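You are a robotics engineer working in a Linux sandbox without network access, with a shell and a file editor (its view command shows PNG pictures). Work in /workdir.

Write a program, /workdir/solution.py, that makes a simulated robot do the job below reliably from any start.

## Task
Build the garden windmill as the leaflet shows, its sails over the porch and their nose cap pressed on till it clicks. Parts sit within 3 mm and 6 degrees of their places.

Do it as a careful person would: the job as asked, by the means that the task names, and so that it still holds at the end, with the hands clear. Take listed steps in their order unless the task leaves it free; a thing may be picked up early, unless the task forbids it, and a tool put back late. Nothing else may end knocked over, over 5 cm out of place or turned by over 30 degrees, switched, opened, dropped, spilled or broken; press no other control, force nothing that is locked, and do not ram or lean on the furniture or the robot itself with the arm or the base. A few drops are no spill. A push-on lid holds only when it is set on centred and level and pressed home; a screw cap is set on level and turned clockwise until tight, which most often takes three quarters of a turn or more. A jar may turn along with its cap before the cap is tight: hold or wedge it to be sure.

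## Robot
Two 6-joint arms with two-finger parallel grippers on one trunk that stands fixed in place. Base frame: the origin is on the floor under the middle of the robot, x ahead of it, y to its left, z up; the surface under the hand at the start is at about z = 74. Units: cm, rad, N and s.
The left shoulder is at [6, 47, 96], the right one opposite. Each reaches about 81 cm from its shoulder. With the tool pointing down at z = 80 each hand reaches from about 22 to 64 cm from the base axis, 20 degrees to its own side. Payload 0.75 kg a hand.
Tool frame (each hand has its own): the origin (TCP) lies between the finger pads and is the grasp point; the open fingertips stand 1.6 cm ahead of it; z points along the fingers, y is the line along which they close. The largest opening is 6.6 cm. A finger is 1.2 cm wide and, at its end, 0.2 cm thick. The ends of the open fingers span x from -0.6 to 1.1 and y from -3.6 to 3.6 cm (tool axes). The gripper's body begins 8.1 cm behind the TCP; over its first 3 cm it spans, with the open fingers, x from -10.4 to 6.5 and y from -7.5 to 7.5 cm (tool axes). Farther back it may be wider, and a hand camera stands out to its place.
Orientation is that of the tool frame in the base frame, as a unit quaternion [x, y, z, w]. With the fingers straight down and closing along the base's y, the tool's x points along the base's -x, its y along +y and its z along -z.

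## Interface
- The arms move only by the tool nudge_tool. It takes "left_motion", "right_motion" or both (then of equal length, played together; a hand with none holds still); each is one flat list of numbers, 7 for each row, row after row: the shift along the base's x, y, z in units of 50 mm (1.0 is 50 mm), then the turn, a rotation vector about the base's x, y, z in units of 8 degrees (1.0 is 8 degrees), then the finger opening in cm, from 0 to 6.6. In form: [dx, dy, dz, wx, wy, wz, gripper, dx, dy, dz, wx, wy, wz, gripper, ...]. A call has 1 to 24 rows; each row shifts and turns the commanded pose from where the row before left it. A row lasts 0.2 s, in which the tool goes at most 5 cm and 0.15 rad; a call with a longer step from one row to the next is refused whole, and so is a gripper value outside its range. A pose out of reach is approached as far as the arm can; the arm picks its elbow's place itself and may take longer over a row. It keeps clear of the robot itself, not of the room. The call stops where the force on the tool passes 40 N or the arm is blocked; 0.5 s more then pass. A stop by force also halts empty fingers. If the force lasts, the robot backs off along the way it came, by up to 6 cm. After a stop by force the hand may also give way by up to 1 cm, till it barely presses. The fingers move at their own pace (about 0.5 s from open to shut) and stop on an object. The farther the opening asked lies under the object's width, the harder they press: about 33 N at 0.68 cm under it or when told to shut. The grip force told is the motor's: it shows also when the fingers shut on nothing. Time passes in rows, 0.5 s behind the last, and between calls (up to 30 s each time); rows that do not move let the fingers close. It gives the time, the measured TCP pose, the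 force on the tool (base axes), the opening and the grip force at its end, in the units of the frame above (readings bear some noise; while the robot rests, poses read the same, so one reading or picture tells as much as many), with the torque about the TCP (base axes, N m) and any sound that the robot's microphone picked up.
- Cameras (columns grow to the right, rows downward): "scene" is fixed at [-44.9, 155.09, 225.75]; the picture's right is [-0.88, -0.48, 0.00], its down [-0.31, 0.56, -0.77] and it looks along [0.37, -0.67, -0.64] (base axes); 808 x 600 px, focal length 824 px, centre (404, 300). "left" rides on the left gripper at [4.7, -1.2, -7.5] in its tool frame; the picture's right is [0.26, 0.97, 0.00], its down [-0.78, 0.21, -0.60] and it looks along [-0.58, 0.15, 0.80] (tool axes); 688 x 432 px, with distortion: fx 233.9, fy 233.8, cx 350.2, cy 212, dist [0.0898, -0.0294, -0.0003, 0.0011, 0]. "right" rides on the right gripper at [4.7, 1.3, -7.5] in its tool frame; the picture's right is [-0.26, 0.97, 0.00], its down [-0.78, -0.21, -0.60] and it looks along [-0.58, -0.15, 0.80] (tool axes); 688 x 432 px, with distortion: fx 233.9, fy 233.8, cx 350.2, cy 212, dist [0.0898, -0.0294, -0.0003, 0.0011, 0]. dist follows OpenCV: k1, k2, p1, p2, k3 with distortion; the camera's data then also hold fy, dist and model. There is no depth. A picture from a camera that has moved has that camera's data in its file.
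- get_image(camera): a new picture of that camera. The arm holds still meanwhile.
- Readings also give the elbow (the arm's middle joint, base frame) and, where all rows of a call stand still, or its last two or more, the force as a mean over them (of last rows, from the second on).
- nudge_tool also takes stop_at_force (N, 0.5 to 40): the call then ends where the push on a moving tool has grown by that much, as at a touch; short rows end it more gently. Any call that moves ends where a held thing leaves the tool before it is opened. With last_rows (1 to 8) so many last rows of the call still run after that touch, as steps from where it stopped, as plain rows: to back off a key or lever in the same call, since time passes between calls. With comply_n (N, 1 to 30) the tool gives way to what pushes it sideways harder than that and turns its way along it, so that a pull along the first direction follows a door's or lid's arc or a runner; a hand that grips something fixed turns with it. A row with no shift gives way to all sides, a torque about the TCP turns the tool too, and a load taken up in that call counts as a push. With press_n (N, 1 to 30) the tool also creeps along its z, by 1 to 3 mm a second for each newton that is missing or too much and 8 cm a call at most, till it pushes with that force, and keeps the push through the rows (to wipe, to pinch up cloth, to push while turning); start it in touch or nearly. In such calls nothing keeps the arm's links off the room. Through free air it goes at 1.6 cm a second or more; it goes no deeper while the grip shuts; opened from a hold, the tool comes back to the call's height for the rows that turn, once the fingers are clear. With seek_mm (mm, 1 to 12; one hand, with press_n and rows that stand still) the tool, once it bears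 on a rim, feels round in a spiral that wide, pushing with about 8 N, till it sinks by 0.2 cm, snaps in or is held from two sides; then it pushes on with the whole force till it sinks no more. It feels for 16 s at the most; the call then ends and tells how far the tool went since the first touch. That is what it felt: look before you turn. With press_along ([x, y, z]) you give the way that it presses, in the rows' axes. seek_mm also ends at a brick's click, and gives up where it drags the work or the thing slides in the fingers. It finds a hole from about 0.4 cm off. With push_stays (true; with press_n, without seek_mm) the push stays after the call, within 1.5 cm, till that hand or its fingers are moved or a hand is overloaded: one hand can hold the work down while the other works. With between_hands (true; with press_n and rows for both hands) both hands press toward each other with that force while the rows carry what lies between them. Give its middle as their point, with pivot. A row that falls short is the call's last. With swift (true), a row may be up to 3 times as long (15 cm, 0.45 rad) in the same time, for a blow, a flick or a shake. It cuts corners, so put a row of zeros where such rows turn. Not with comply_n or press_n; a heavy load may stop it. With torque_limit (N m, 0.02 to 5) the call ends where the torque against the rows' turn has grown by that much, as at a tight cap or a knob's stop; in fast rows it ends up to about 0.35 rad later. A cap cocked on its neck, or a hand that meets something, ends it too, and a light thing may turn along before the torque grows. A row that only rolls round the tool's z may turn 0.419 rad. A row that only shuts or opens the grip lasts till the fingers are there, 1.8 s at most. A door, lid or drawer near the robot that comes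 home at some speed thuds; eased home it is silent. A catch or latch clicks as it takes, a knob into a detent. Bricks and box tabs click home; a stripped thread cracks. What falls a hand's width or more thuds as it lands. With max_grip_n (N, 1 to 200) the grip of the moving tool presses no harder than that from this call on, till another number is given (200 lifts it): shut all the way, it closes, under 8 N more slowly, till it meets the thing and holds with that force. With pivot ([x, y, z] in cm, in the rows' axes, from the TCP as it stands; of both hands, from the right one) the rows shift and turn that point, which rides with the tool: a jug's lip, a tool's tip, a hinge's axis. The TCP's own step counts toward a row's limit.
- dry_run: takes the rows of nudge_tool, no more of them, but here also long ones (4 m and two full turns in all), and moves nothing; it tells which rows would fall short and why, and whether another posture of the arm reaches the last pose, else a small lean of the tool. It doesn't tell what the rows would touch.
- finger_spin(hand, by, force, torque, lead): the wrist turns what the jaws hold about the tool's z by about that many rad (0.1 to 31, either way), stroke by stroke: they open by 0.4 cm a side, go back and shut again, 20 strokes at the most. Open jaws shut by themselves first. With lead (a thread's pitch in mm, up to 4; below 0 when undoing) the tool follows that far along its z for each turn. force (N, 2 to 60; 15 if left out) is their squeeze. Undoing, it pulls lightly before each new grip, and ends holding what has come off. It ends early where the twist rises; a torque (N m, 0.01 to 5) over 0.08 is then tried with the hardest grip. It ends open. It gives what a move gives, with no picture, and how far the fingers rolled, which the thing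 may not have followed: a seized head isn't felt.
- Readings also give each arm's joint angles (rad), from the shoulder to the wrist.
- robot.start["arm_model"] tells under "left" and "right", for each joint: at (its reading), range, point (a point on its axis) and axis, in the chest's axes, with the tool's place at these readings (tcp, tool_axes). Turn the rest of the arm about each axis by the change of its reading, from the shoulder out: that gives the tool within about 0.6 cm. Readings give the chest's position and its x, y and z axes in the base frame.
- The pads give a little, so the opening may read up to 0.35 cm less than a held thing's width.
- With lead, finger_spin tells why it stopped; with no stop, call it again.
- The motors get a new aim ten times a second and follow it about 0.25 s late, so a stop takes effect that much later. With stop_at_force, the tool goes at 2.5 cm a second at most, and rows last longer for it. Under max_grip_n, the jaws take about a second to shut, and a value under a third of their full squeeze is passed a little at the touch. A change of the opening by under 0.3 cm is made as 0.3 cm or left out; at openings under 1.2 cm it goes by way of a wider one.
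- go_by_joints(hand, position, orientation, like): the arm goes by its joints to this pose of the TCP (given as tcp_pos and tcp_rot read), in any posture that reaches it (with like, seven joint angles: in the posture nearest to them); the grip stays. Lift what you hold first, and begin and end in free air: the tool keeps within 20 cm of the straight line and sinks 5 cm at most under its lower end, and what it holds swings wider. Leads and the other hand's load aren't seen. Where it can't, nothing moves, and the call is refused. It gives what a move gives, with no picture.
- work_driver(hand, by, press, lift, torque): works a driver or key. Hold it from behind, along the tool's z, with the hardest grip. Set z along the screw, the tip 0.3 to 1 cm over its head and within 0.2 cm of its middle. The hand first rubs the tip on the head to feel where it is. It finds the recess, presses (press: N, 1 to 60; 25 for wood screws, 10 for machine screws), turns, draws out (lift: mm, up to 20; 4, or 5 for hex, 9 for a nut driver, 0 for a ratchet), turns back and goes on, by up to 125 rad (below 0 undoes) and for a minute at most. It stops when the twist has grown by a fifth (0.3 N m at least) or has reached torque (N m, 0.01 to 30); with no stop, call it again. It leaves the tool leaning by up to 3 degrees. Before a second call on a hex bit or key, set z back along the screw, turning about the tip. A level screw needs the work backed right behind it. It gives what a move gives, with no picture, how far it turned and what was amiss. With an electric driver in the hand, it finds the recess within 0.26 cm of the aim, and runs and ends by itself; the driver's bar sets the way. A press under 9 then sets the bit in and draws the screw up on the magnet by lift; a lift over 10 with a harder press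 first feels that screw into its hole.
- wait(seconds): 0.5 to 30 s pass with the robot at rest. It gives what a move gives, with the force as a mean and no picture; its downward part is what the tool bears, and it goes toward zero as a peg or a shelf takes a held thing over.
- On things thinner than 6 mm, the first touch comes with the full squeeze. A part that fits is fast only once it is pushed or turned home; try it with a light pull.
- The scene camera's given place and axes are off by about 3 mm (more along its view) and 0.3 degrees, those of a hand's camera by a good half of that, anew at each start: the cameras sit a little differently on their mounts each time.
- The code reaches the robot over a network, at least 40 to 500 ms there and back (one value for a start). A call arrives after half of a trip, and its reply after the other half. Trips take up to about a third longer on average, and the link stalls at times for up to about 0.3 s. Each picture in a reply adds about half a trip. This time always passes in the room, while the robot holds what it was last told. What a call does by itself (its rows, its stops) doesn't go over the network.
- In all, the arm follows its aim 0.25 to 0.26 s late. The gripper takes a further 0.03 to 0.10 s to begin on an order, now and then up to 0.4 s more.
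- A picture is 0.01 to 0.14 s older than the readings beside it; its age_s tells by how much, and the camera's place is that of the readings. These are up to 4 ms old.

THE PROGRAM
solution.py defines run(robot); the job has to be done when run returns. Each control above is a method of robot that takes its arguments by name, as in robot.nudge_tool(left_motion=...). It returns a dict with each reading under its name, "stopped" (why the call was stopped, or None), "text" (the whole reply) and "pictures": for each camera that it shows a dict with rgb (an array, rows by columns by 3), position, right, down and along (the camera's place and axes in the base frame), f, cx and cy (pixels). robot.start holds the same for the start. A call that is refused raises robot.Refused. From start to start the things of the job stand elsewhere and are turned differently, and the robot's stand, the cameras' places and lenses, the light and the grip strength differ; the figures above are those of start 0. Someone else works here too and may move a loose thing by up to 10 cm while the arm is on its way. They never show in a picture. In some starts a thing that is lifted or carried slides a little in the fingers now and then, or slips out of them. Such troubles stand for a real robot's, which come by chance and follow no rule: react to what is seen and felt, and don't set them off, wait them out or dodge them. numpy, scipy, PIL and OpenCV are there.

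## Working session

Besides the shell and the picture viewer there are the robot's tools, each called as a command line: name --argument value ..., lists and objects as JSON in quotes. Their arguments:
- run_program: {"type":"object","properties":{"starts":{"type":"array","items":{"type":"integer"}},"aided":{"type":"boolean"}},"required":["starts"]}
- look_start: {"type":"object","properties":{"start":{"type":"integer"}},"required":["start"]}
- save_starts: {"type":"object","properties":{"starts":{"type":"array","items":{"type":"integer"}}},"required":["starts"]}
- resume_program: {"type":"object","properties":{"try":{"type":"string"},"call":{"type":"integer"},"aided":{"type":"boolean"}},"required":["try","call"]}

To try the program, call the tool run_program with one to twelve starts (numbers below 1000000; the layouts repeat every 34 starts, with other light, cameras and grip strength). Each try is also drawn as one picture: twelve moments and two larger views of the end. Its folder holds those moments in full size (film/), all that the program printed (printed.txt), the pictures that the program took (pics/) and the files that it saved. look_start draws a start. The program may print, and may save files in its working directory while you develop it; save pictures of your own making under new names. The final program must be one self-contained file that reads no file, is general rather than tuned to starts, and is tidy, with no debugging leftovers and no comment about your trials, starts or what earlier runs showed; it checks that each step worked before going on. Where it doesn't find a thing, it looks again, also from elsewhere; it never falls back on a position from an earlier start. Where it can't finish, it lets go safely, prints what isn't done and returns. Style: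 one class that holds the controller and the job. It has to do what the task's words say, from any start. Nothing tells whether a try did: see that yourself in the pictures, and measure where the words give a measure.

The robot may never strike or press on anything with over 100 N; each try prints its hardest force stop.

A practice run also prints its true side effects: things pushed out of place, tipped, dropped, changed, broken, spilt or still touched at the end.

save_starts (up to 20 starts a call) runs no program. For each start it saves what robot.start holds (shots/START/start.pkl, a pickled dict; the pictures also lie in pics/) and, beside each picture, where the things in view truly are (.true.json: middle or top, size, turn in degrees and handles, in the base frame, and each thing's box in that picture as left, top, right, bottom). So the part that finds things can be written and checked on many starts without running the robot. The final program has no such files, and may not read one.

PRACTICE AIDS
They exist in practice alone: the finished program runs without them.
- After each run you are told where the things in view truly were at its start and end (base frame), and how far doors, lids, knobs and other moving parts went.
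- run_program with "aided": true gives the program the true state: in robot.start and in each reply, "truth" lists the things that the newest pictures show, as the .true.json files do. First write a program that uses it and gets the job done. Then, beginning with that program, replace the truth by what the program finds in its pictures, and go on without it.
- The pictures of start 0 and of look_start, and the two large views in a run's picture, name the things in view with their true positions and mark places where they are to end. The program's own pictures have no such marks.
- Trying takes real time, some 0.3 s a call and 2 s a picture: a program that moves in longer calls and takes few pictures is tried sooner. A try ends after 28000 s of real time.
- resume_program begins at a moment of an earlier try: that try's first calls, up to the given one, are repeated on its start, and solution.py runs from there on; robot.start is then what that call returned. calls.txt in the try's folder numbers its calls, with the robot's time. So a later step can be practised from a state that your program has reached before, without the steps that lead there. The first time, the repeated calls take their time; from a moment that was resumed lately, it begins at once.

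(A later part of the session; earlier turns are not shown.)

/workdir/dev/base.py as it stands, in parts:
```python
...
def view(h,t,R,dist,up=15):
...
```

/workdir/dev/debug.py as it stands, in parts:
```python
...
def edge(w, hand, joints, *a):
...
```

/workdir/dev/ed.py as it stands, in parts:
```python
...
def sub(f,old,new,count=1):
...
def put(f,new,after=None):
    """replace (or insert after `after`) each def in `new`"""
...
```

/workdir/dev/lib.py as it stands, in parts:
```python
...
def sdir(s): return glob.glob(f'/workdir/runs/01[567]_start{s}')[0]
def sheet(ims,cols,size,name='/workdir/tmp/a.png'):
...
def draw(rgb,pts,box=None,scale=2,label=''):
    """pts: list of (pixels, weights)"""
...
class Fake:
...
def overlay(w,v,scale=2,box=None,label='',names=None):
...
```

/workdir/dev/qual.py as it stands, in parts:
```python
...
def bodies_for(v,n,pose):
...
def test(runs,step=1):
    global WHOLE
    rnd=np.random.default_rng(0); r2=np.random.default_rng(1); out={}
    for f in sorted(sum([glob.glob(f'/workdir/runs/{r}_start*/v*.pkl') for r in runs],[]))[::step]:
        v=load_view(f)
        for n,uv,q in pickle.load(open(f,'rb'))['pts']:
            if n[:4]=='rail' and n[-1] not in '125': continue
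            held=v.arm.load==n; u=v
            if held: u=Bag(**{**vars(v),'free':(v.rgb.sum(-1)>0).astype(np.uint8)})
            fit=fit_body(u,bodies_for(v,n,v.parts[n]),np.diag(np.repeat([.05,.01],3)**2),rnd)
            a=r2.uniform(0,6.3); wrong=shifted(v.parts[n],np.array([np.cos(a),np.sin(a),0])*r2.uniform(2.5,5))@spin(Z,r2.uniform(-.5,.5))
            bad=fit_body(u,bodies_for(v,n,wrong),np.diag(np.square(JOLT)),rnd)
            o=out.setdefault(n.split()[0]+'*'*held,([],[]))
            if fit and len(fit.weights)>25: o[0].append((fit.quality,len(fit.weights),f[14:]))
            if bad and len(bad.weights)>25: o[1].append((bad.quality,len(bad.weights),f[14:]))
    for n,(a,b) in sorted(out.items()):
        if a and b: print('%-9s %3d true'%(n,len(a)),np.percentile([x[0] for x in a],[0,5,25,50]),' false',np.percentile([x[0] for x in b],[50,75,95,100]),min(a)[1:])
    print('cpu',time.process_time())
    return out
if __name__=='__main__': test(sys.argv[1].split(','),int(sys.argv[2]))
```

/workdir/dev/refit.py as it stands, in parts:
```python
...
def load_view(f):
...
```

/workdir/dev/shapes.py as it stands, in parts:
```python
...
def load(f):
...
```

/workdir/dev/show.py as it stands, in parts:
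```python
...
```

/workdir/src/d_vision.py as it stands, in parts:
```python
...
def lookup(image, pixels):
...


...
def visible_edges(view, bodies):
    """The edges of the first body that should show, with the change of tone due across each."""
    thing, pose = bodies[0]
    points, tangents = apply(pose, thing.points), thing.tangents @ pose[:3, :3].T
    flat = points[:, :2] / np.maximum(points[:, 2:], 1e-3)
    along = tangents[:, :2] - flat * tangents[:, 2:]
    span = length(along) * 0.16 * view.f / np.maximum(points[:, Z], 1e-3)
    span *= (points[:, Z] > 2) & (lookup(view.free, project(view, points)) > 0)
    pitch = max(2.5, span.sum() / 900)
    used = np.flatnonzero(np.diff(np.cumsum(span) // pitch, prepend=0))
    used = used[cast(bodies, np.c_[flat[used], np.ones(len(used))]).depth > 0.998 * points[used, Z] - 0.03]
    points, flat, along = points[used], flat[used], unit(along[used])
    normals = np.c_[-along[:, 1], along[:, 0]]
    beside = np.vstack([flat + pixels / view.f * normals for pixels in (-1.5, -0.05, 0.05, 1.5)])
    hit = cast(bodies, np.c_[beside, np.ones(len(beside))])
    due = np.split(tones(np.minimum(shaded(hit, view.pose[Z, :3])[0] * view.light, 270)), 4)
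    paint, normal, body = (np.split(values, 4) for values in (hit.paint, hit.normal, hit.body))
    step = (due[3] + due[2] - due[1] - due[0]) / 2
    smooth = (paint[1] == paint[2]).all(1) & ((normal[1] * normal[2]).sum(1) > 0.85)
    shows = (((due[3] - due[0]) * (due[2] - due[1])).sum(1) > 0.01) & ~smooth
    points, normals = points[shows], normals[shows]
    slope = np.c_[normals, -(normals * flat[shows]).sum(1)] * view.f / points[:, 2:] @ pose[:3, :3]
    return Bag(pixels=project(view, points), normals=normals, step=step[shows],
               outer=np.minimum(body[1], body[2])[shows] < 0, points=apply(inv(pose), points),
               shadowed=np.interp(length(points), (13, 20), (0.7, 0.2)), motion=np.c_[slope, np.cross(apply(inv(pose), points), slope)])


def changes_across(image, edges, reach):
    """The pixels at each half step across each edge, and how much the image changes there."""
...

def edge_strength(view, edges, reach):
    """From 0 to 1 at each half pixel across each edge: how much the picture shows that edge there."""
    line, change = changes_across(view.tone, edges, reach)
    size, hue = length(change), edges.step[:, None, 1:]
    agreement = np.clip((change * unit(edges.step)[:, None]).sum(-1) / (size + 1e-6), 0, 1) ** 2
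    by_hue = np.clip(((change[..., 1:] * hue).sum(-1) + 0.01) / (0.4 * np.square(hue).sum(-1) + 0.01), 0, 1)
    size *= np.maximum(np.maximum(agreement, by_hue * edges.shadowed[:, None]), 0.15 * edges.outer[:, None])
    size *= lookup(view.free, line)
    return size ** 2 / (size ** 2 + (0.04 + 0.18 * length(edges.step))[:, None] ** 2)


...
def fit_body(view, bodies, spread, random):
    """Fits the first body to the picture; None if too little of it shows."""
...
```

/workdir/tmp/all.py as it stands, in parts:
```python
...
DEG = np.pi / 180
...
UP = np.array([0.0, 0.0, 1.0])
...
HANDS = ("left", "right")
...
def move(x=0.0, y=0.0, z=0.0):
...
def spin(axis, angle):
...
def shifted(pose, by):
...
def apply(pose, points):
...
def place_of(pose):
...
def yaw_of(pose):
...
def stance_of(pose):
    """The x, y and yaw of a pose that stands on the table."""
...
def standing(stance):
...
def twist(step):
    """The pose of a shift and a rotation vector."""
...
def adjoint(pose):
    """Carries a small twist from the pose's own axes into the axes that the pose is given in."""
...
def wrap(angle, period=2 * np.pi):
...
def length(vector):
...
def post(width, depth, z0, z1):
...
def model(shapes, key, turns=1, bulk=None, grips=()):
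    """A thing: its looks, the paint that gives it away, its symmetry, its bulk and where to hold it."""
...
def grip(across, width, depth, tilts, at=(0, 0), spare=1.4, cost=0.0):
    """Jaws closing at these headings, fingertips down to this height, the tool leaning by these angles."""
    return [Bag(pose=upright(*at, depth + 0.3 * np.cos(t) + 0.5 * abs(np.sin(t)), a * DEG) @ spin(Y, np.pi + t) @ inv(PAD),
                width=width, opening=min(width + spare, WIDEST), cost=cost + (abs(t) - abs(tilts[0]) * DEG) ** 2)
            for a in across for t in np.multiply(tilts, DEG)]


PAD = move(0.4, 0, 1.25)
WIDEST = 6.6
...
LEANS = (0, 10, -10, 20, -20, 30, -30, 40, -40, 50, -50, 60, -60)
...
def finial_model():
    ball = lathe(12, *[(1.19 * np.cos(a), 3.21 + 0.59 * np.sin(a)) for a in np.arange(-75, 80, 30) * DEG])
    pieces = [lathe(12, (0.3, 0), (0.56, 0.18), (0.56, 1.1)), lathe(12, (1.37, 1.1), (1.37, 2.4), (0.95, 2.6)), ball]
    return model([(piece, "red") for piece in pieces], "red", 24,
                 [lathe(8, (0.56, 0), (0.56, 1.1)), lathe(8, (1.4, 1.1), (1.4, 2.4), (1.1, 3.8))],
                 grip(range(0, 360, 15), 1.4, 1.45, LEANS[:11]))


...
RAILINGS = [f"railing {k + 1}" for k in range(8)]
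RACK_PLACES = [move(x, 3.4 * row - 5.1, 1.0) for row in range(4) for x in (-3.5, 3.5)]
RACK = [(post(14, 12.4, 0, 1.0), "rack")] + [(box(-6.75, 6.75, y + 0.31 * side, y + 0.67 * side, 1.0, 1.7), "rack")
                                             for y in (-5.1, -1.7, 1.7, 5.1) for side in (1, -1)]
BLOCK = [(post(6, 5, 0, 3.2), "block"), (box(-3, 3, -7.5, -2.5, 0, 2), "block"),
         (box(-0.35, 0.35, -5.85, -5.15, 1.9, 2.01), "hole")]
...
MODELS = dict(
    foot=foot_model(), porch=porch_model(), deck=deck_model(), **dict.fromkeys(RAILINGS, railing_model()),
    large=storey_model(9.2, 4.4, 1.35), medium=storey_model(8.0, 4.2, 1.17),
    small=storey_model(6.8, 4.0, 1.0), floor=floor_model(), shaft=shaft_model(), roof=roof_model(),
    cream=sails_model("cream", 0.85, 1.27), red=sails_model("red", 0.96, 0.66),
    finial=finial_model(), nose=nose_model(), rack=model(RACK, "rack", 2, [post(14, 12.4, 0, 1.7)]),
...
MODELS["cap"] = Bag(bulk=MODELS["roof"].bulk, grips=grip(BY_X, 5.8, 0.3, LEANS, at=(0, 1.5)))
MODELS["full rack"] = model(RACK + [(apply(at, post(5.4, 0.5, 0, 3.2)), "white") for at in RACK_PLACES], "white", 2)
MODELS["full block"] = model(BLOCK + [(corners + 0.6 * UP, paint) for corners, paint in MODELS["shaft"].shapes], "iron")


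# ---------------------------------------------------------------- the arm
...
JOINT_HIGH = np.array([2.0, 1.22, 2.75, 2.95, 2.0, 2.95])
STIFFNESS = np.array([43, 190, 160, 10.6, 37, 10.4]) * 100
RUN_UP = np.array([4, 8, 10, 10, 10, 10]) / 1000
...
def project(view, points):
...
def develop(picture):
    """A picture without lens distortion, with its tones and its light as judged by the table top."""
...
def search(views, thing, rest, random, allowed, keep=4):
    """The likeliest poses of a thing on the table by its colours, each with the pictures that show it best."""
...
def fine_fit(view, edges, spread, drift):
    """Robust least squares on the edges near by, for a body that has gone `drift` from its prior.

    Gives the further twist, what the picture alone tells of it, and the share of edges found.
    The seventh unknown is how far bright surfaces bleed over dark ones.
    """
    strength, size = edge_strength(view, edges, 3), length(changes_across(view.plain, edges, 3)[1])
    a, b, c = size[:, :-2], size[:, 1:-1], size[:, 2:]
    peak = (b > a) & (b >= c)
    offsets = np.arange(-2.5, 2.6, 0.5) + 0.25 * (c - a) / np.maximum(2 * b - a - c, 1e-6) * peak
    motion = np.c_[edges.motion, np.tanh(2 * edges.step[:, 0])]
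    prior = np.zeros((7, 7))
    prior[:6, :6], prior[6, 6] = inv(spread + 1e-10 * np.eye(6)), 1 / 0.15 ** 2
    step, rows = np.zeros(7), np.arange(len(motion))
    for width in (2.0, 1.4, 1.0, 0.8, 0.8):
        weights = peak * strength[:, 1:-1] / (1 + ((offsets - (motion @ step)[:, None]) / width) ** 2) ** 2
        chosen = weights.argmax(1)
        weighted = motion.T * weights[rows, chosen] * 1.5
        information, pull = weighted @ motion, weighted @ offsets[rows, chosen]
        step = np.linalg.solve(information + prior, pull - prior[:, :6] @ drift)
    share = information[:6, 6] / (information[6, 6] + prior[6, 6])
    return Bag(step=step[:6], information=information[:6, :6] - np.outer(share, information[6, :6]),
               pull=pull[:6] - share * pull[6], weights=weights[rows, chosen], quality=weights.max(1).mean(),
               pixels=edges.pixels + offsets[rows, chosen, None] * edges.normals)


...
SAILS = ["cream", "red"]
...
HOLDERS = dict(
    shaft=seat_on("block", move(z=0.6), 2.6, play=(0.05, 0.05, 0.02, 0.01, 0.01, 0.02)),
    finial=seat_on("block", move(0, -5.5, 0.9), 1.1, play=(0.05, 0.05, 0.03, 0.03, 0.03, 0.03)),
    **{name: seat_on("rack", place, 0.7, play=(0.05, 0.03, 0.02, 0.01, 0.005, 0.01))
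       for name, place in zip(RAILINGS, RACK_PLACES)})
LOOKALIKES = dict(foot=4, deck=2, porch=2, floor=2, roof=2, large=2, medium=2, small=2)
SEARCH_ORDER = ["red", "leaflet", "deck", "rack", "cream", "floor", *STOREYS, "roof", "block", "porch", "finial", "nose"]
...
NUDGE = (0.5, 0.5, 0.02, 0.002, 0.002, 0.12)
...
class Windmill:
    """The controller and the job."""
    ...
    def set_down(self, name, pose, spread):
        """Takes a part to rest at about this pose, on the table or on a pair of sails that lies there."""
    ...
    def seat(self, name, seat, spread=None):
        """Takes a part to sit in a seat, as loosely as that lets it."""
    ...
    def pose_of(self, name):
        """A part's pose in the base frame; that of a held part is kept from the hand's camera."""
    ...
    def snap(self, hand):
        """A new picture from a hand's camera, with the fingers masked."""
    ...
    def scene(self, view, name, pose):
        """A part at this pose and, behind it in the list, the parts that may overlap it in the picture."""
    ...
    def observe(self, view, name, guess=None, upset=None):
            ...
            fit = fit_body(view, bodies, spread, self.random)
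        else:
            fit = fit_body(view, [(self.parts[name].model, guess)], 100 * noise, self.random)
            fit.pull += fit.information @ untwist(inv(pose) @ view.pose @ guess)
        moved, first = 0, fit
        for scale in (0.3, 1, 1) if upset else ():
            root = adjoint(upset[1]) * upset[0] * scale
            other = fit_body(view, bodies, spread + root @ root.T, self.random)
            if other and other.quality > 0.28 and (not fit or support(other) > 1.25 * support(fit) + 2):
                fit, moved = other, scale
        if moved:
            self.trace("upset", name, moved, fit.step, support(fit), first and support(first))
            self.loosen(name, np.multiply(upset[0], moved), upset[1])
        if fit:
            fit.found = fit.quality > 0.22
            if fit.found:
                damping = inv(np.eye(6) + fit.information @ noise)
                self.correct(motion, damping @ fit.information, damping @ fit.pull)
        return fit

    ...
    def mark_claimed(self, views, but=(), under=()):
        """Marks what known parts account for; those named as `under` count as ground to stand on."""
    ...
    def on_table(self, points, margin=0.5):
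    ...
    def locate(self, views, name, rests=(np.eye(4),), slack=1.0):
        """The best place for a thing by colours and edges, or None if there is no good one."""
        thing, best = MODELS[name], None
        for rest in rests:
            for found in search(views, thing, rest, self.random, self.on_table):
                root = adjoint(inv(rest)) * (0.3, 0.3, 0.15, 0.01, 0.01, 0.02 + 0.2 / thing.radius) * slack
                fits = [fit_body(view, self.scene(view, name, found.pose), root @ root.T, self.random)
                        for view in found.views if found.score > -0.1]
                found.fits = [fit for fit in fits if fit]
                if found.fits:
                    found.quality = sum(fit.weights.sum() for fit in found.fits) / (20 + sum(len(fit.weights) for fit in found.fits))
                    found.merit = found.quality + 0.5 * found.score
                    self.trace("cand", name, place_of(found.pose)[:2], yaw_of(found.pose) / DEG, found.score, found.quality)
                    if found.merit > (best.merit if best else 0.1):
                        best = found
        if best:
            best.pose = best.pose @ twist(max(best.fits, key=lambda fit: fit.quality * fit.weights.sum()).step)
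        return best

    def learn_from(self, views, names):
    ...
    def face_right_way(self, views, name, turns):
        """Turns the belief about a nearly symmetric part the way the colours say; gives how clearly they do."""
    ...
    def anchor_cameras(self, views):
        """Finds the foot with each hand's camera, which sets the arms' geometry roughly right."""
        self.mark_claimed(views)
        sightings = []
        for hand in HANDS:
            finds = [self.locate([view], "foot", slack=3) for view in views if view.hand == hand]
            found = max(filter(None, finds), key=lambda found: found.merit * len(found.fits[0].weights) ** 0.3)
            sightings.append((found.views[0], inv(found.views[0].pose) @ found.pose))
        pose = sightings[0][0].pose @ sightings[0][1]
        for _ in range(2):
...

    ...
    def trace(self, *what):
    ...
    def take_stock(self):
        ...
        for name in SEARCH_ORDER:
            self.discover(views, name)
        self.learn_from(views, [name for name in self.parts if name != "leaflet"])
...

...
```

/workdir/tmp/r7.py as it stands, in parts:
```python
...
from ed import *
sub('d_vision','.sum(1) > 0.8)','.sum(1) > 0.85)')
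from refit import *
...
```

```bash
cd /workdir/dev; cat > q4.py <<'EOF'
from qual import *
import refit,lib
def cases(runs,step):
    C=[]
    for f in sorted(sum([glob.glob(f'/workdir/runs/{r}_start*/v*.pkl') for r in runs],[])):
        d=pickle.load(open(f,'rb'))
        if hash(int(f[-8:-4]))%step and len(glob.glob(f[:-9]+'v*.pkl'))>30 and d['arm'].load: continue
        for n,uv,q in d['pts']:
            P=place_of(inv(d['pose']@inv(d['arm'].mount))@d['parts'][n]@move(0,0,MODELS[n].high[Z]))
            if length(P-(0,0,2.5))<4.5 and (n[:4]!='rail' or abs(P[Y])<1.5): C.append((f,n))
    return C
def test(C):
    rnd=np.random.default_rng(0); r2=np.random.default_rng(1); out={}
    for f,n in C:
        v=load_view(f); held=v.arm.load==n; u=v
        if held: u=Bag(**{**vars(v),'free':(v.rgb.sum(-1)>0).astype(np.uint8)})
        fit=fit_body(u,bodies_for(v,n,v.parts[n]),np.diag(np.repeat([.05,.01],3)**2),rnd)
        a=r2.uniform(0,6.3); wrong=shifted(v.parts[n],np.array([np.cos(a),np.sin(a),0])*r2.uniform(2.5,7))@spin(Z,r2.uniform(-.5,.5))
        bad=fit_body(u,bodies_for(v,n,wrong),np.diag(np.square(NUDGE)),rnd)
        o=out.setdefault(n.split()[0],([],[]))
        if fit: o[0].append((fit.quality,len(fit.weights),f[14:-4].replace('start','')))
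        if bad: o[1].append((bad.quality,len(bad.weights),f[14:]))
    for n,(a,b) in sorted(out.items()):
        if a and b: print('%-8s %3d'%(n,len(a)),np.percentile([x[0] for x in a],[0,10,50]),np.percentile([x[0] for x in b],[50,90,100]),*min(a)[1:],max(b)[1])
if __name__=='__main__': test(cases('026,029,030,031,032,035'.split(','),4))
EOF
python q4.py > ../tmp/o0 & cp ../src/d_vision.py ../tmp/d_vision.bak; sleep 8; python - <<'EOF'
from ed import *
sub('d_vision','''    line, change = changes_across(view.tone, edges, reach)
''','''    line, change = changes_across(view.tone, edges, reach)
    change[..., 0] *= np.clip(edges.level[:, None] / (lookup(view.tone, line)[..., 0] + 1e-3), 1, 2)
''')
sub('d_vision','step=step[shows],','step=step[shows], level=(due[1] + due[2])[shows, 0] / 2,')
sub('d_vision','.sum(1) > 0.01) & ~smooth','.sum(1) > 0.005) & ~smooth')
EOF
python q4.py > ../tmp/o1; wait; paste ../tmp/o0 <(cut -c13- ../tmp/o1)
```

```text
block      2 [0.26 0.3  0.49] [0.03 0.04 0.05] 153 035_14/v0265 171	 [0.3  0.35 0.53] [0.03 0.05 0.05] 133 035_14/v0265 152
cream     27 [0.32 0.33 0.42] [0.07 0.18 0.2 ] 244 035_14/v0388 281	 [0.35 0.37 0.46] [0.08 0.18 0.2 ] 264 035_14/v0412 183
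deck      44 [0.38 0.43 0.47] [0.03 0.08 0.16] 332 035_14/v0116 430	 [0.39 0.45 0.5 ] [0.03 0.08 0.2 ] 331 035_14/v0116 456
finial    16 [0.01 0.04 0.5 ] [0.02 0.07 0.08] 80 026_28/v0198 81	 [0.01 0.03 0.52] [0.03 0.07 0.08] 80 026_28/v0198 85
floor     29 [0.33 0.41 0.5 ] [0.1  0.19 0.24] 330 035_14/v0244 321	 [0.37 0.44 0.52] [0.1  0.19 0.25] 328 035_14/v0244 321
foot      44 [0.02 0.42 0.45] [0.03 0.1  0.43] 371 035_25/v0029 307	 [0.02 0.42 0.46] [0.03 0.11 0.4 ] 450 035_25/v0029 363
large     26 [0.21 0.31 0.5 ] [0.05 0.09 0.09] 225 035_19/v0103 250	 [0.26 0.33 0.5 ] [0.06 0.09 0.18] 317 026_28/v0076 189
medium    25 [0.34 0.37 0.51] [0.04 0.07 0.11] 224 032_33/v0407 386	 [0.23 0.35 0.53] [0.04 0.07 0.18] 297 026_28/v0090 380
nose      23 [0.51 0.53 0.65] [0.   0.06 0.23] 54 035_14/v0524 16	 [0.58 0.58 0.66] [0.02 0.09 0.19] 53 035_14/v0524 16
porch     38 [0.36 0.44 0.58] [0.02 0.08 0.17] 180 026_20/v0058 48	 [0.38 0.45 0.59] [0.02 0.08 0.29] 178 026_20/v0058 28
rack       6 [0.32 0.33 0.43] [0.03 0.2  0.35] 346 032_33/v0157 330	 [0.38 0.38 0.45] [0.06 0.15 0.18] 269 032_33/v0184 323
railing  116 [0.14 0.28 0.48] [0.08 0.34 0.63] 114 032_33/v0144 43	 [0.19 0.34 0.51] [0.09 0.34 0.61] 119 032_33/v0140 44
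red       16 [0.33 0.36 0.38] [0.05 0.13 0.17] 263 035_14/v0476 306	 [0.34 0.37 0.4 ] [0.04 0.12 0.18] 262 035_14/v0476 295
roof      24 [0.28 0.37 0.46] [0.03 0.25 0.46] 152 032_33/v0537 225	 [0.32 0.4  0.5 ] [0.05 0.24 0.32] 154 032_33/v0537 115
shaft     30 [0.1  0.16 0.34] [0.07 0.12 0.16] 35 035_14/v0400 161	 [0.1  0.18 0.38] [0.08 0.12 0.2 ] 37 035_14/v0400 163
small     24 [0.24 0.37 0.52] [0.04 0.08 0.12] 38 035_14/v0412 328	 [0.21 0.4  0.54] [0.05 0.11 0.14] 47 035_14/v0412 321
```

```bash
cd /workdir/dev; python - <<'EOF'
from ed import *
sub('d_vision','''    share = information[:6, 6]''','''    seen, due = weights.max(1), np.minimum(np.square(edges.step).sum(1) / 0.05, 1)
    share = information[:6, 6]''')
sub('d_vision','weights=weights[rows, chosen], quality=weights.max(1).mean(),','weights=seen, quality=seen.sum() / np.maximum(seen, due).sum(),')
EOF
python q4.py; python show.py 035_14 3 1.4 c 400 509 525 528 531 032_33 140
```

```text
block      2 [0.52 0.56 0.74] [0.05 0.07 0.08] 133 035_14/v0265 152
cream     27 [0.35 0.37 0.46] [0.09 0.18 0.2 ] 291 032_33/v0604 183
deck      44 [0.39 0.47 0.52] [0.03 0.09 0.21] 331 035_14/v0116 456
finial    16 [0.01 0.03 0.53] [0.03 0.07 0.08] 80 026_28/v0198 85
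floor     29 [0.37 0.44 0.52] [0.1  0.19 0.25] 328 035_14/v0244 321
foot      44 [0.03 0.46 0.51] [0.04 0.12 0.44] 450 035_25/v0029 363
large     26 [0.42 0.45 0.65] [0.07 0.13 0.3 ] 345 026_28/v0087 189
medium    25 [0.46 0.55 0.65] [0.05 0.09 0.23] 242 032_33/v0416 380
nose      23 [0.58 0.61 0.66] [0.02 0.09 0.22] 69 026_9/v0225 16
porch     38 [0.38 0.45 0.59] [0.02 0.08 0.29] 178 026_20/v0058 28
rack       6 [0.38 0.38 0.45] [0.06 0.15 0.18] 269 032_33/v0184 323
railing  116 [0.19 0.34 0.51] [0.09 0.34 0.61] 119 032_33/v0140 44
red       16 [0.34 0.37 0.4 ] [0.04 0.12 0.18] 262 035_14/v0476 295
roof      24 [0.32 0.4  0.5 ] [0.05 0.24 0.32] 154 032_33/v0537 115
shaft     30 [0.12 0.2  0.4 ] [0.09 0.12 0.21] 37 035_14/v0400 163
small     24 [0.3  0.48 0.67] [0.06 0.12 0.25] 47 035_14/v0412 108
```

View /workdir/tmp/a.png

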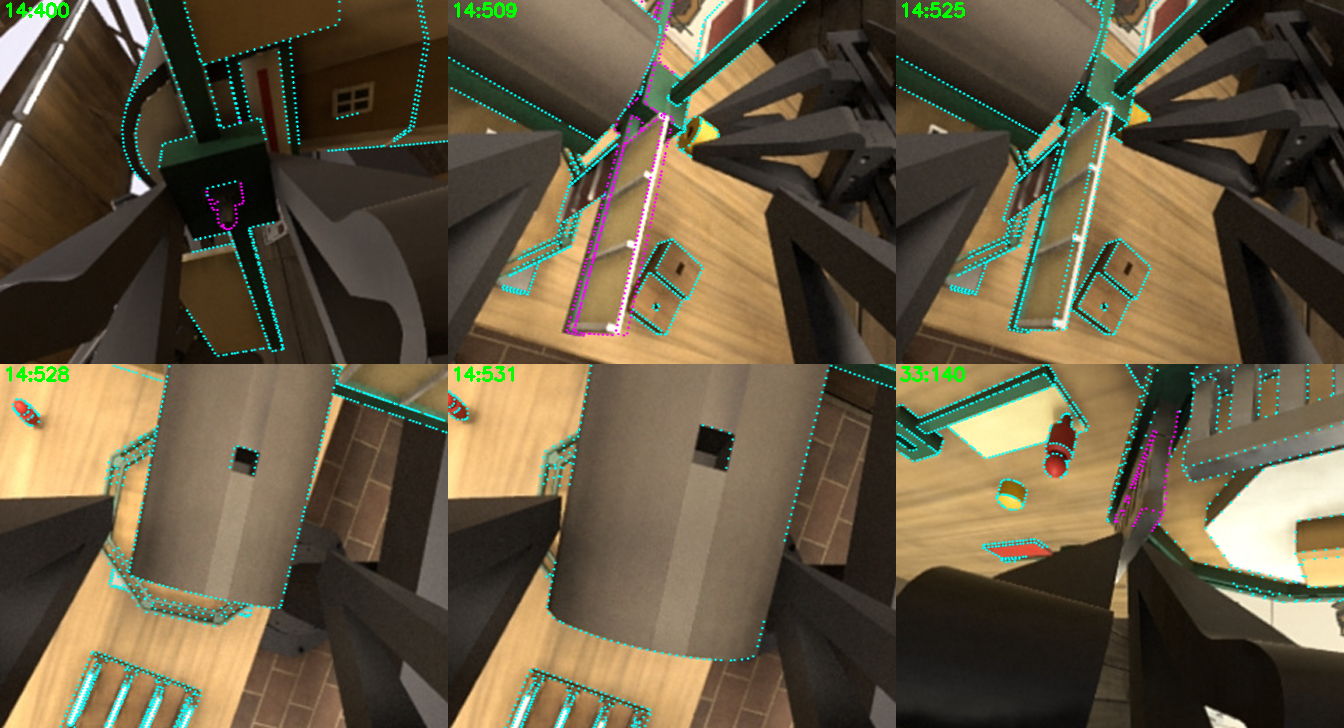

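```bash
cd /workdir/dev; cat > edges.py <<'EOF'
from lib import *
rows=[l.split() for f in glob.glob('/workdir/runs/%s_start*/edge.txt'%sys.argv[1]) for l in open(f)]
D=np.array([r[4:] for r in rows],float); s,g,q,a0,a1=[D[:,6*k:6*k+6] for k in range(5)]
kind=np.array([r[3]+('2' if k and rows[k-1][3]==r[3] and (r[3]!='poise' or int(r[0])-int(rows[k-1][0])==1) else '1') for k,r in enumerate(rows)]); load=np.array([r[2] for r in rows])
e=(q-g)*1000
np.set_printoptions(precision=1)
if __name__=='__main__':
  for k in np.unique(kind): m=kind==k; print('%-10s %3d'%(k,m.sum()),'mean',np.median(e[m],0),'along',np.median((e*np.sign(g-s))[m],0),'sd',e[m].std(0))
  for l in np.unique(load):
    m=(load==l)&(kind=='poise2')
    if m.any(): print('%-8s %2d'%(l,m.sum()),e[m].mean(0),e[m].std(0),np.sign(g-s)[m].mean(0),'w %.2f'%MODELS[l if l!='railing' else 'railing 1'].weight)
EOF
python edges.py 035
```

```text
hover1       2 mean [ 0.  -0.2 -3.5  2.4  0.7 -1.7] along [ 0.   0.5 -3.2 -2.4 -4.   2.7] sd [0.6 0.5 3.2 0.5 4.  2.7]
hover2       2 mean [-2.3 -0.7 -1.7  7.7  0.6 -6.9] along [ 0.3  0.5 -1.7 -0.2 -0.6  0.4] sd [0.3 0.5 2.6 0.2 4.4 0.4]
insert1      4 mean [-0.4  0.2 -2.5 -3.9 -2.6  2.1] along [ 0.5 -0.2  2.5 -8.4 -2.6 -2.4] sd [ 0.4  0.8  5.7 10.3  5.7  4. ]
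lower1      16 mean [-0.5 -0.8 -1.3  0.4 -0.2 -0.3] along [-0.2 -0.8 -0.3 -0.9  0.2 -0. ] sd [0.9 2.2 2.9 4.7 3.6 3.1]
lower2      82 mean [-0.1 -2.3 -1.6  0.6  0.1 -0.7] along [-0.4 -2.2 -0.3 -1.7  0.1  0.1] sd [1.  4.2 2.8 5.3 3.3 3.2]
poise1      32 mean [-0.1  0.3 -2.5 -2.1  0.5 -1. ] along [ 0.3 -0.3  1.  -3.3 -0.   0.7] sd [1.1 2.  3.  4.2 3.  4.3]
poise2      32 mean [-0.2 -1.6 -1.1 -2.4 -1.4  0.2] along [-0.2 -1.6 -0.9  5.3  1.4  0.5] sd [0.9 2.7 2.5 7.  3.7 4.2]
reach_for1  13 mean [ 0.1  1.5 -0.5  1.8  2.1 -3.1] along [-0.1  1.5 -0.6  0.9 -2.1  3. ] sd [0.7 1.9 2.6 2.7 3.8 4. ]
reach_for2   7 mean [ 0.4  0.4 -1.8 -0.   2.1  0.2] along [-0.4  0.4  0.5 -0.1 -2.1  0.2] sd [0.5 0.8 1.9 3.6 3.6 3.7]
cream     3 [-0.5  2.2 -2.1  3.5  3.1 -2.3] [1.1 2.5 2.2 3.3 4.6 2.6] [ 1.  1. -1.  1. -1.  1.] w 0.22
deck      9 [-0.  -2.2 -1.9 -2.7 -1.7  0.3] [0.8 0.7 1.8 8.4 1.9 4.5] [ 1.   1.   1.   0.1 -1.   0.8] w 1.76
floor     2 [ 0.5  0.3 -1.1 -0.2 -0.8  2. ] [0.4 0.5 0.6 2.9 0.9 2.3] [ 1.  1.  1.  0. -1.  0.] w 0.58
large     3 [ -0.5  -2.7  -2.5 -12.2  -2.7   4.5] [0.6 0.6 2.  2.4 2.5 3.6] [ 1.  1.  1. -1. -1.  1.] w 1.81
medium    4 [-0.  -3.4  0.3 -7.3 -3.   4.4] [0.9 1.  2.  2.6 2.2 3.1] [ 1.  1.  1. -1. -1.  1.] w 1.29
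nose      2 [ 0.6  1.2  0.6 -1.8 -2.   0. ] [1.  1.  0.4 0.9 1.8 3.6] [ 1.  1. -1.  1. -1.  1.] w 0.03
red       3 [-0.8  3.2 -2.7  2.6  5.8 -0.6] [1.1 1.3 2.4 4.4 1.5 3.3] [ 1.  1. -1.  1. -1.  1.] w 0.22
roof      2 [-0.2  0.1 -2.   6.6 -1.7  1.3] [1.  0.2 1.1 1.9 1.7 1.4] [ 1.  1.  1.  1. -1. -1.] w 0.96
shaft     2 [ 0.2  2.7 -1.  -1.2  1.1 -3.5] [0.6 0.  0.  2.3 0.3 3.9] [ 1.  1.  1.  1. -1. -1.] w 0.08
small     2 [-1.  -4.   4.7 -2.  -5.7  2.2] [0.3 0.6 0.1 2.1 0.6 3.1] [ 1.  1.  1. -1. -1.  1.] w 0.87
```

```bash
cd /workdir/dev; cat det.py; python - <<'EOF'
from ed import *
sub('c_arm','np.array([43, 190, 160, 10.6, 37, 10.4]) * 100','np.array([175, 400, 330, 57, 150, 12.7]) * 100')
sub('e_belief','fit.quality > 0.22','fit.quality > 0.25')
sub('e_belief','other.quality > 0.28','other.quality > 0.32')
sub('b_models','''PAD = move(0.4, 0, 1.25)''','''def cocking(grip, opening):
    """By how much a part must be turned between the jaws to keep them this far open."""
    angles = np.linspace(0, 0.7, 15)
    return np.interp(opening + 0.05, grip.width / np.cos(angles) + np.tan(angles), angles)


PAD = move(0.4, 0, 1.25)''')
sub('b_models','width=width, opening=','width=width, skew=0, opening=')
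sub('b_models','''1.4, 1.45, LEANS[:11]))''','''1.4, 1.45, LEANS))''')
sub('b_models','''MODELS["full rack"] = model(RACK + [(apply(at, post(5.4, 0.5, 0, 3.2)), "white") for at in RACK_PLACES], "white", 2)
MODELS["full block"] = model(BLOCK + [(corners + 0.6 * UP, paint) for corners, paint in MODELS["shaft"].shapes], "iron")
''','''MODELS["full rack"] = model(RACK + [(apply(at, post(5.4, 0.5, 0, 3.2)), "white") for at in RACK_PLACES], "white", 2)
MODELS["full block"] = model(BLOCK + [(corners + 0.6 * UP, paint) for corners, paint in MODELS["shaft"].shapes], "iron")
TOPPLED = dict(finial=[move(-1.9, 0, 0.685) @ spin(Y, np.pi / 2)])
''')
put('e_belief','''
    def locate(self, views, name, allowed, rests=(np.eye(4),), slack=1.5):
        """The best place for a thing by colours and edges, or None if there is no good one."""
        thing, best = MODELS[name], None
        for rest in rests:
            for found in search(views, thing, rest, self.random, allowed):
                root = adjoint(inv(rest)) * (0.3, 0.3, 0.15, 0.01, 0.01, 0.02 + 0.2 / thing.radius) * slack
                fits = [fit_body(view, self.scene(view, name, found.pose), root @ root.T, self.random)
                        for view in found.views if found.score > -0.1 and self.on_table(apply(found.pose, thing.corners), -1.5).all()]
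                found.fits, found.rest = [fit for fit in fits if fit], rest
                if found.fits:
                    counts = np.array([len(fit.weights) for fit in found.fits])
                    found.quality = counts @ [fit.quality for fit in found.fits] / (20 + counts.sum())
                    found.merit = found.quality + 0.5 * found.score
                    self.trace("cand", name, place_of(found.pose)[:2], yaw_of(found.pose) / DEG, found.score, found.quality, rest[Z, Z])
                    if found.merit > (best.merit if best else 0.1):
                        best = found
        if best:
            step = max(best.fits, key=lambda fit: fit.quality * fit.weights.sum()).step
            best.pose = standing(stance_of(best.pose @ twist(step) @ inv(best.rest))) @ best.rest
        return best

    def discover(self, views, name, allowed):
        """Looks for a thing in the pictures and enters it, with whatever it carries."""
        self.mark_claimed(views, under=SAILS if name in ("finial", "nose") else ())
        found = self.locate(views, "full " + name if name in ("rack", "block") else name, allowed,
                            [np.eye(4), *TOPPLED.get(name, [])], 6 if name == "leaflet" else 1.5)
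        if found:
            self.set_down(name, found.pose, 3 if name == "leaflet" else 0.3)
            if name in LOOKALIKES:
                self.face_right_way(found.views, name, LOOKALIKES[name])
            carried = dict(rack=RAILINGS, block=["shaft"]).get(name, [])
            for other in carried:
                self.seat(other, HOLDERS[other])
            self.learn_from(found.views, [name, *carried])
        return found
''')
sub('e_belief','self.locate([view], "foot", slack=3)','self.locate([view], "foot", ahead, slack=3)')
sub('e_belief','''                fits = [fit_body(view, self.scene(view, name, found.pose), root @ root.T, self.random)
                        for view in found.views if found.score > -0.1 and self.on_table(apply(found.pose, thing.corners), -1.5).all()]
''','''                likely = found.score > -0.1 and self.on_table(apply(found.pose, [thing.middle]), 1.5).all()
                fits = [fit_body(view, self.scene(view, name, found.pose), root @ root.T, self.random)
                        for view in found.views if likely or name == "leaflet"]
''')
sub('h_job','self.discover(views, name)','self.discover(views, name, self.on_table)')
EOF
```

```text
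from lib import *
args=[a for a in sys.argv[1:] if a.isdigit()]; show=[a for a in sys.argv[1:] if not a.isdigit()]
ims=[]; M={}; out={}
for s in map(int,args) if args else range(34):
    t=time.time(); r=Fake(s); w=Windmill(r); views=[w.snap(h) for i in range(6) for h in HANDS]
    w.trace=lambda *a: a[1].split()[-1] in show and print('  ',s,a[1],np.hstack(a[2:]))
    w.anchor_cameras(views); bad=[]
    for n in ['red','leaflet','deck','rack','cream','floor','large','medium','small','roof','block','porch','finial','nose']:
        f=w.discover(views,n)
        if not f: bad.append('no '+n)
        else: M.setdefault(n,[]).append((f.merit,f.score,f.quality,s))
    w.learn_from(views,[n for n in w.parts if n!='leaflet'])
    for n,k in LOOKALIKES.items():
        if n in w.parts: M.setdefault('flip '+n,[]).append((w.face_right_way(views,n,k),0,0,s))
    for n,p in r.truth.items():
        if n in w.parts:
            d=place_of(w.pose_of(n))-place_of(p); a=wrap(yaw_of(w.pose_of(n))-yaw_of(p),2*np.pi/MODELS[n].turns)/DEG
            if length(d)>1.9 or (abs(a)>4 and MODELS[n].turns<9): bad.append(f'{n} {d.round(1)} {a:.0f}')
    if bad: print(s,round(time.time()-t,1),bad)
    out[s]=({n:(w.pose_of(n),w.parts[n].on) for n in w.parts},w.outline)
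    if args: ims+=[overlay(w,views[k],1,label=str(s))[:340] for k in (2,3,9)]
for n,m in M.items():
    m=np.array(sorted(m))
    if n in 'leaflet rack roof block porch finial nose': print('%-10s'%n,'median',np.median(m,0)[:3],'worst',*m[:3])
if ims: sheet(ims,3,(660,330))
else: pickle.dump(out,open('/workdir/tmp/layouts.pkl','wb'))
```

```bash
cd /workdir/dev; cat > det.py <<'EOF'
from lib import *
from multiprocessing import Pool
args=[a for a in sys.argv[1:] if a.isdigit()]; show=[a for a in sys.argv[1:] if not a.isdigit()]
def one(s):
    t=time.time(); r=Fake(s); w=Windmill(r); views=[w.snap(h) for i in range(6) for h in HANDS]; M={}; C={}
    def trace(*a):
        if a[0]=='cand': C.setdefault(a[1].split()[-1],[]).append(np.hstack(a[2:]))
        if a[1].split()[-1] in show: print('  ',s,a[1],np.hstack(a[2:]))
    w.trace=trace
    w.anchor_cameras(views); bad=[]
    for n in SEARCH_ORDER:
        f=w.discover(views,n,w.on_table)
        if not f: bad.append('no '+n)
        else:
            M[n]=(f.merit,f.score,f.quality,s)
            o=[(c[4]+.5*c[3],c[3],c[4],s) for c in C[n] if length(c[:2]-place_of(f.pose)[:2])>4]
            if o: M['false '+n]=max(o)
    w.learn_from(views,[n for n in w.parts if n!='leaflet'])
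    for n,k in LOOKALIKES.items():
        if n in w.parts: M['flip '+n]=(w.face_right_way(views,n,k),0,0,s)
    for n,p in r.truth.items():
        if n in w.parts:
            d=place_of(w.pose_of(n))-place_of(p); a=wrap(yaw_of(w.pose_of(n))-yaw_of(p),2*np.pi/MODELS[n].turns)/DEG
            if length(d)>1.9 or (abs(a)>4 and MODELS[n].turns<9): bad.append(f'{n} {d.round(1)} {a:.0f}')
    if 'finial' in w.parts and w.pose_of('finial')[Z,Z]<.5: bad.append('lying')
    if bad: print(s,round(time.time()-t,1),bad,flush=True)
    return s,({n:(w.pose_of(n),w.parts[n].on) for n in w.parts},w.outline),M,[overlay(w,views[k],1,label=str(s))[:340] for k in (2,3,9)] if args else []
res=Pool(2).map(one,list(map(int,args)) or range(34),1)
if not args:
    pickle.dump({r[0]:r[1] for r in res},open('/workdir/tmp/layouts.pkl','wb'))
    for n in SEARCH_ORDER:
        m=np.array(sorted(r[2][n] for r in res if n in r[2])); f=np.array(sorted(r[2].get('false '+n,(0,0,0,0)) for r in res))
        print('%-8s'%n,np.median(m,0)[:3],'worst',*m[:2],'false',*f[-2:])
    for n in LOOKALIKES: print(n,[(round(x[0]),x[3]) for x in sorted(r[2]['flip '+n] for r in res if 'flip '+n in r[2])[:3]],end=' ')
else: sheet(sum([r[3] for r in res],[]),3,(660,330))
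EOF
nohup python det.py > ../tmp/det.txt 2>&1 &
```

```text
(no output)
```

```bash
cd /workdir/dev; python - <<'EOF'
from lib import *
r=Fake(20); w=Windmill(r); V=[w.snap(h) for i in range(6) for h in HANDS]
sc=cv2.imread('/workdir/shots/20/pics/000_scene.png') if os.path.exists('/workdir/shots/20/pics/000_scene.png') else None
def ov(v):
    P=np.array([(17.8,y,z) for y in np.arange(-30,50,1.) for z in (84.3,74)]); return draw(v.rgb,[(project(v,apply(inv(v.pose),P)).clip(-50,2000),None)],None,1)
sheet([ov(V[0]),ov(V[10])],2,(660,415))
EOF
```

```text
(no output)
```

View /workdir/tmp/a.png

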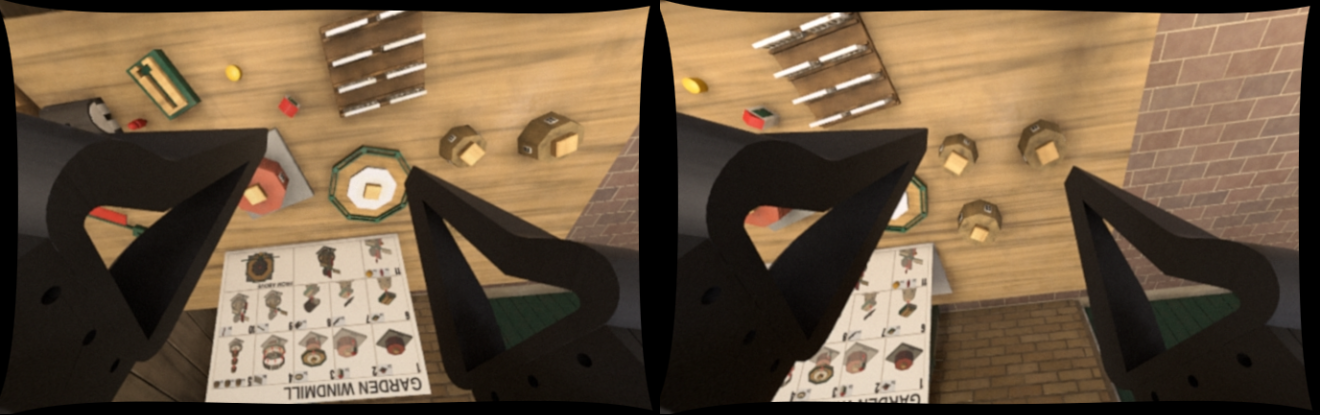

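```bash
cd /workdir/dev; python - <<'EOF'
from lib import *
ims=[]
for p in (pickle.load(open(sdir(20)+'/scene5.pkl','rb'))['pictures']['scene'],):
    v=develop(p)
    P=np.array([(x,y,z) for y in np.arange(-62,63,2.) for x,z in ((17.8,84.3),(17.8,74))]); ims.append(draw(v.rgb,[(project(v,apply(inv(v.pose),P)).clip(-50,2000),None)],[300,100,750,560],1.5))
fs=sorted(glob.glob('/workdir/runs/026_start20/v*.pkl')); best=[]
for f in fs:
    d=pickle.load(open(f,'rb')); v=Bag(**d); P=np.array([(17.8,y,84.3) for y in np.arange(-30,40,1.)]); c=apply(inv(v.pose),P); uv=project(v,c); fr=cv2.imdecode(d['free'],0)
    best.append(((lookup(fr,uv)*(c[:,2]>1)/length(c)).sum(),f,uv))
_,f,uv=max(best,key=lambda b:b[0]); ims.append(draw(cv2.imread(f[:-3]+'jpg')[...,::-1],[(uv.clip(-50,2000),None)],None,1))
sheet(ims,2,(680,600))
EOF
```

```text
(no output)
```

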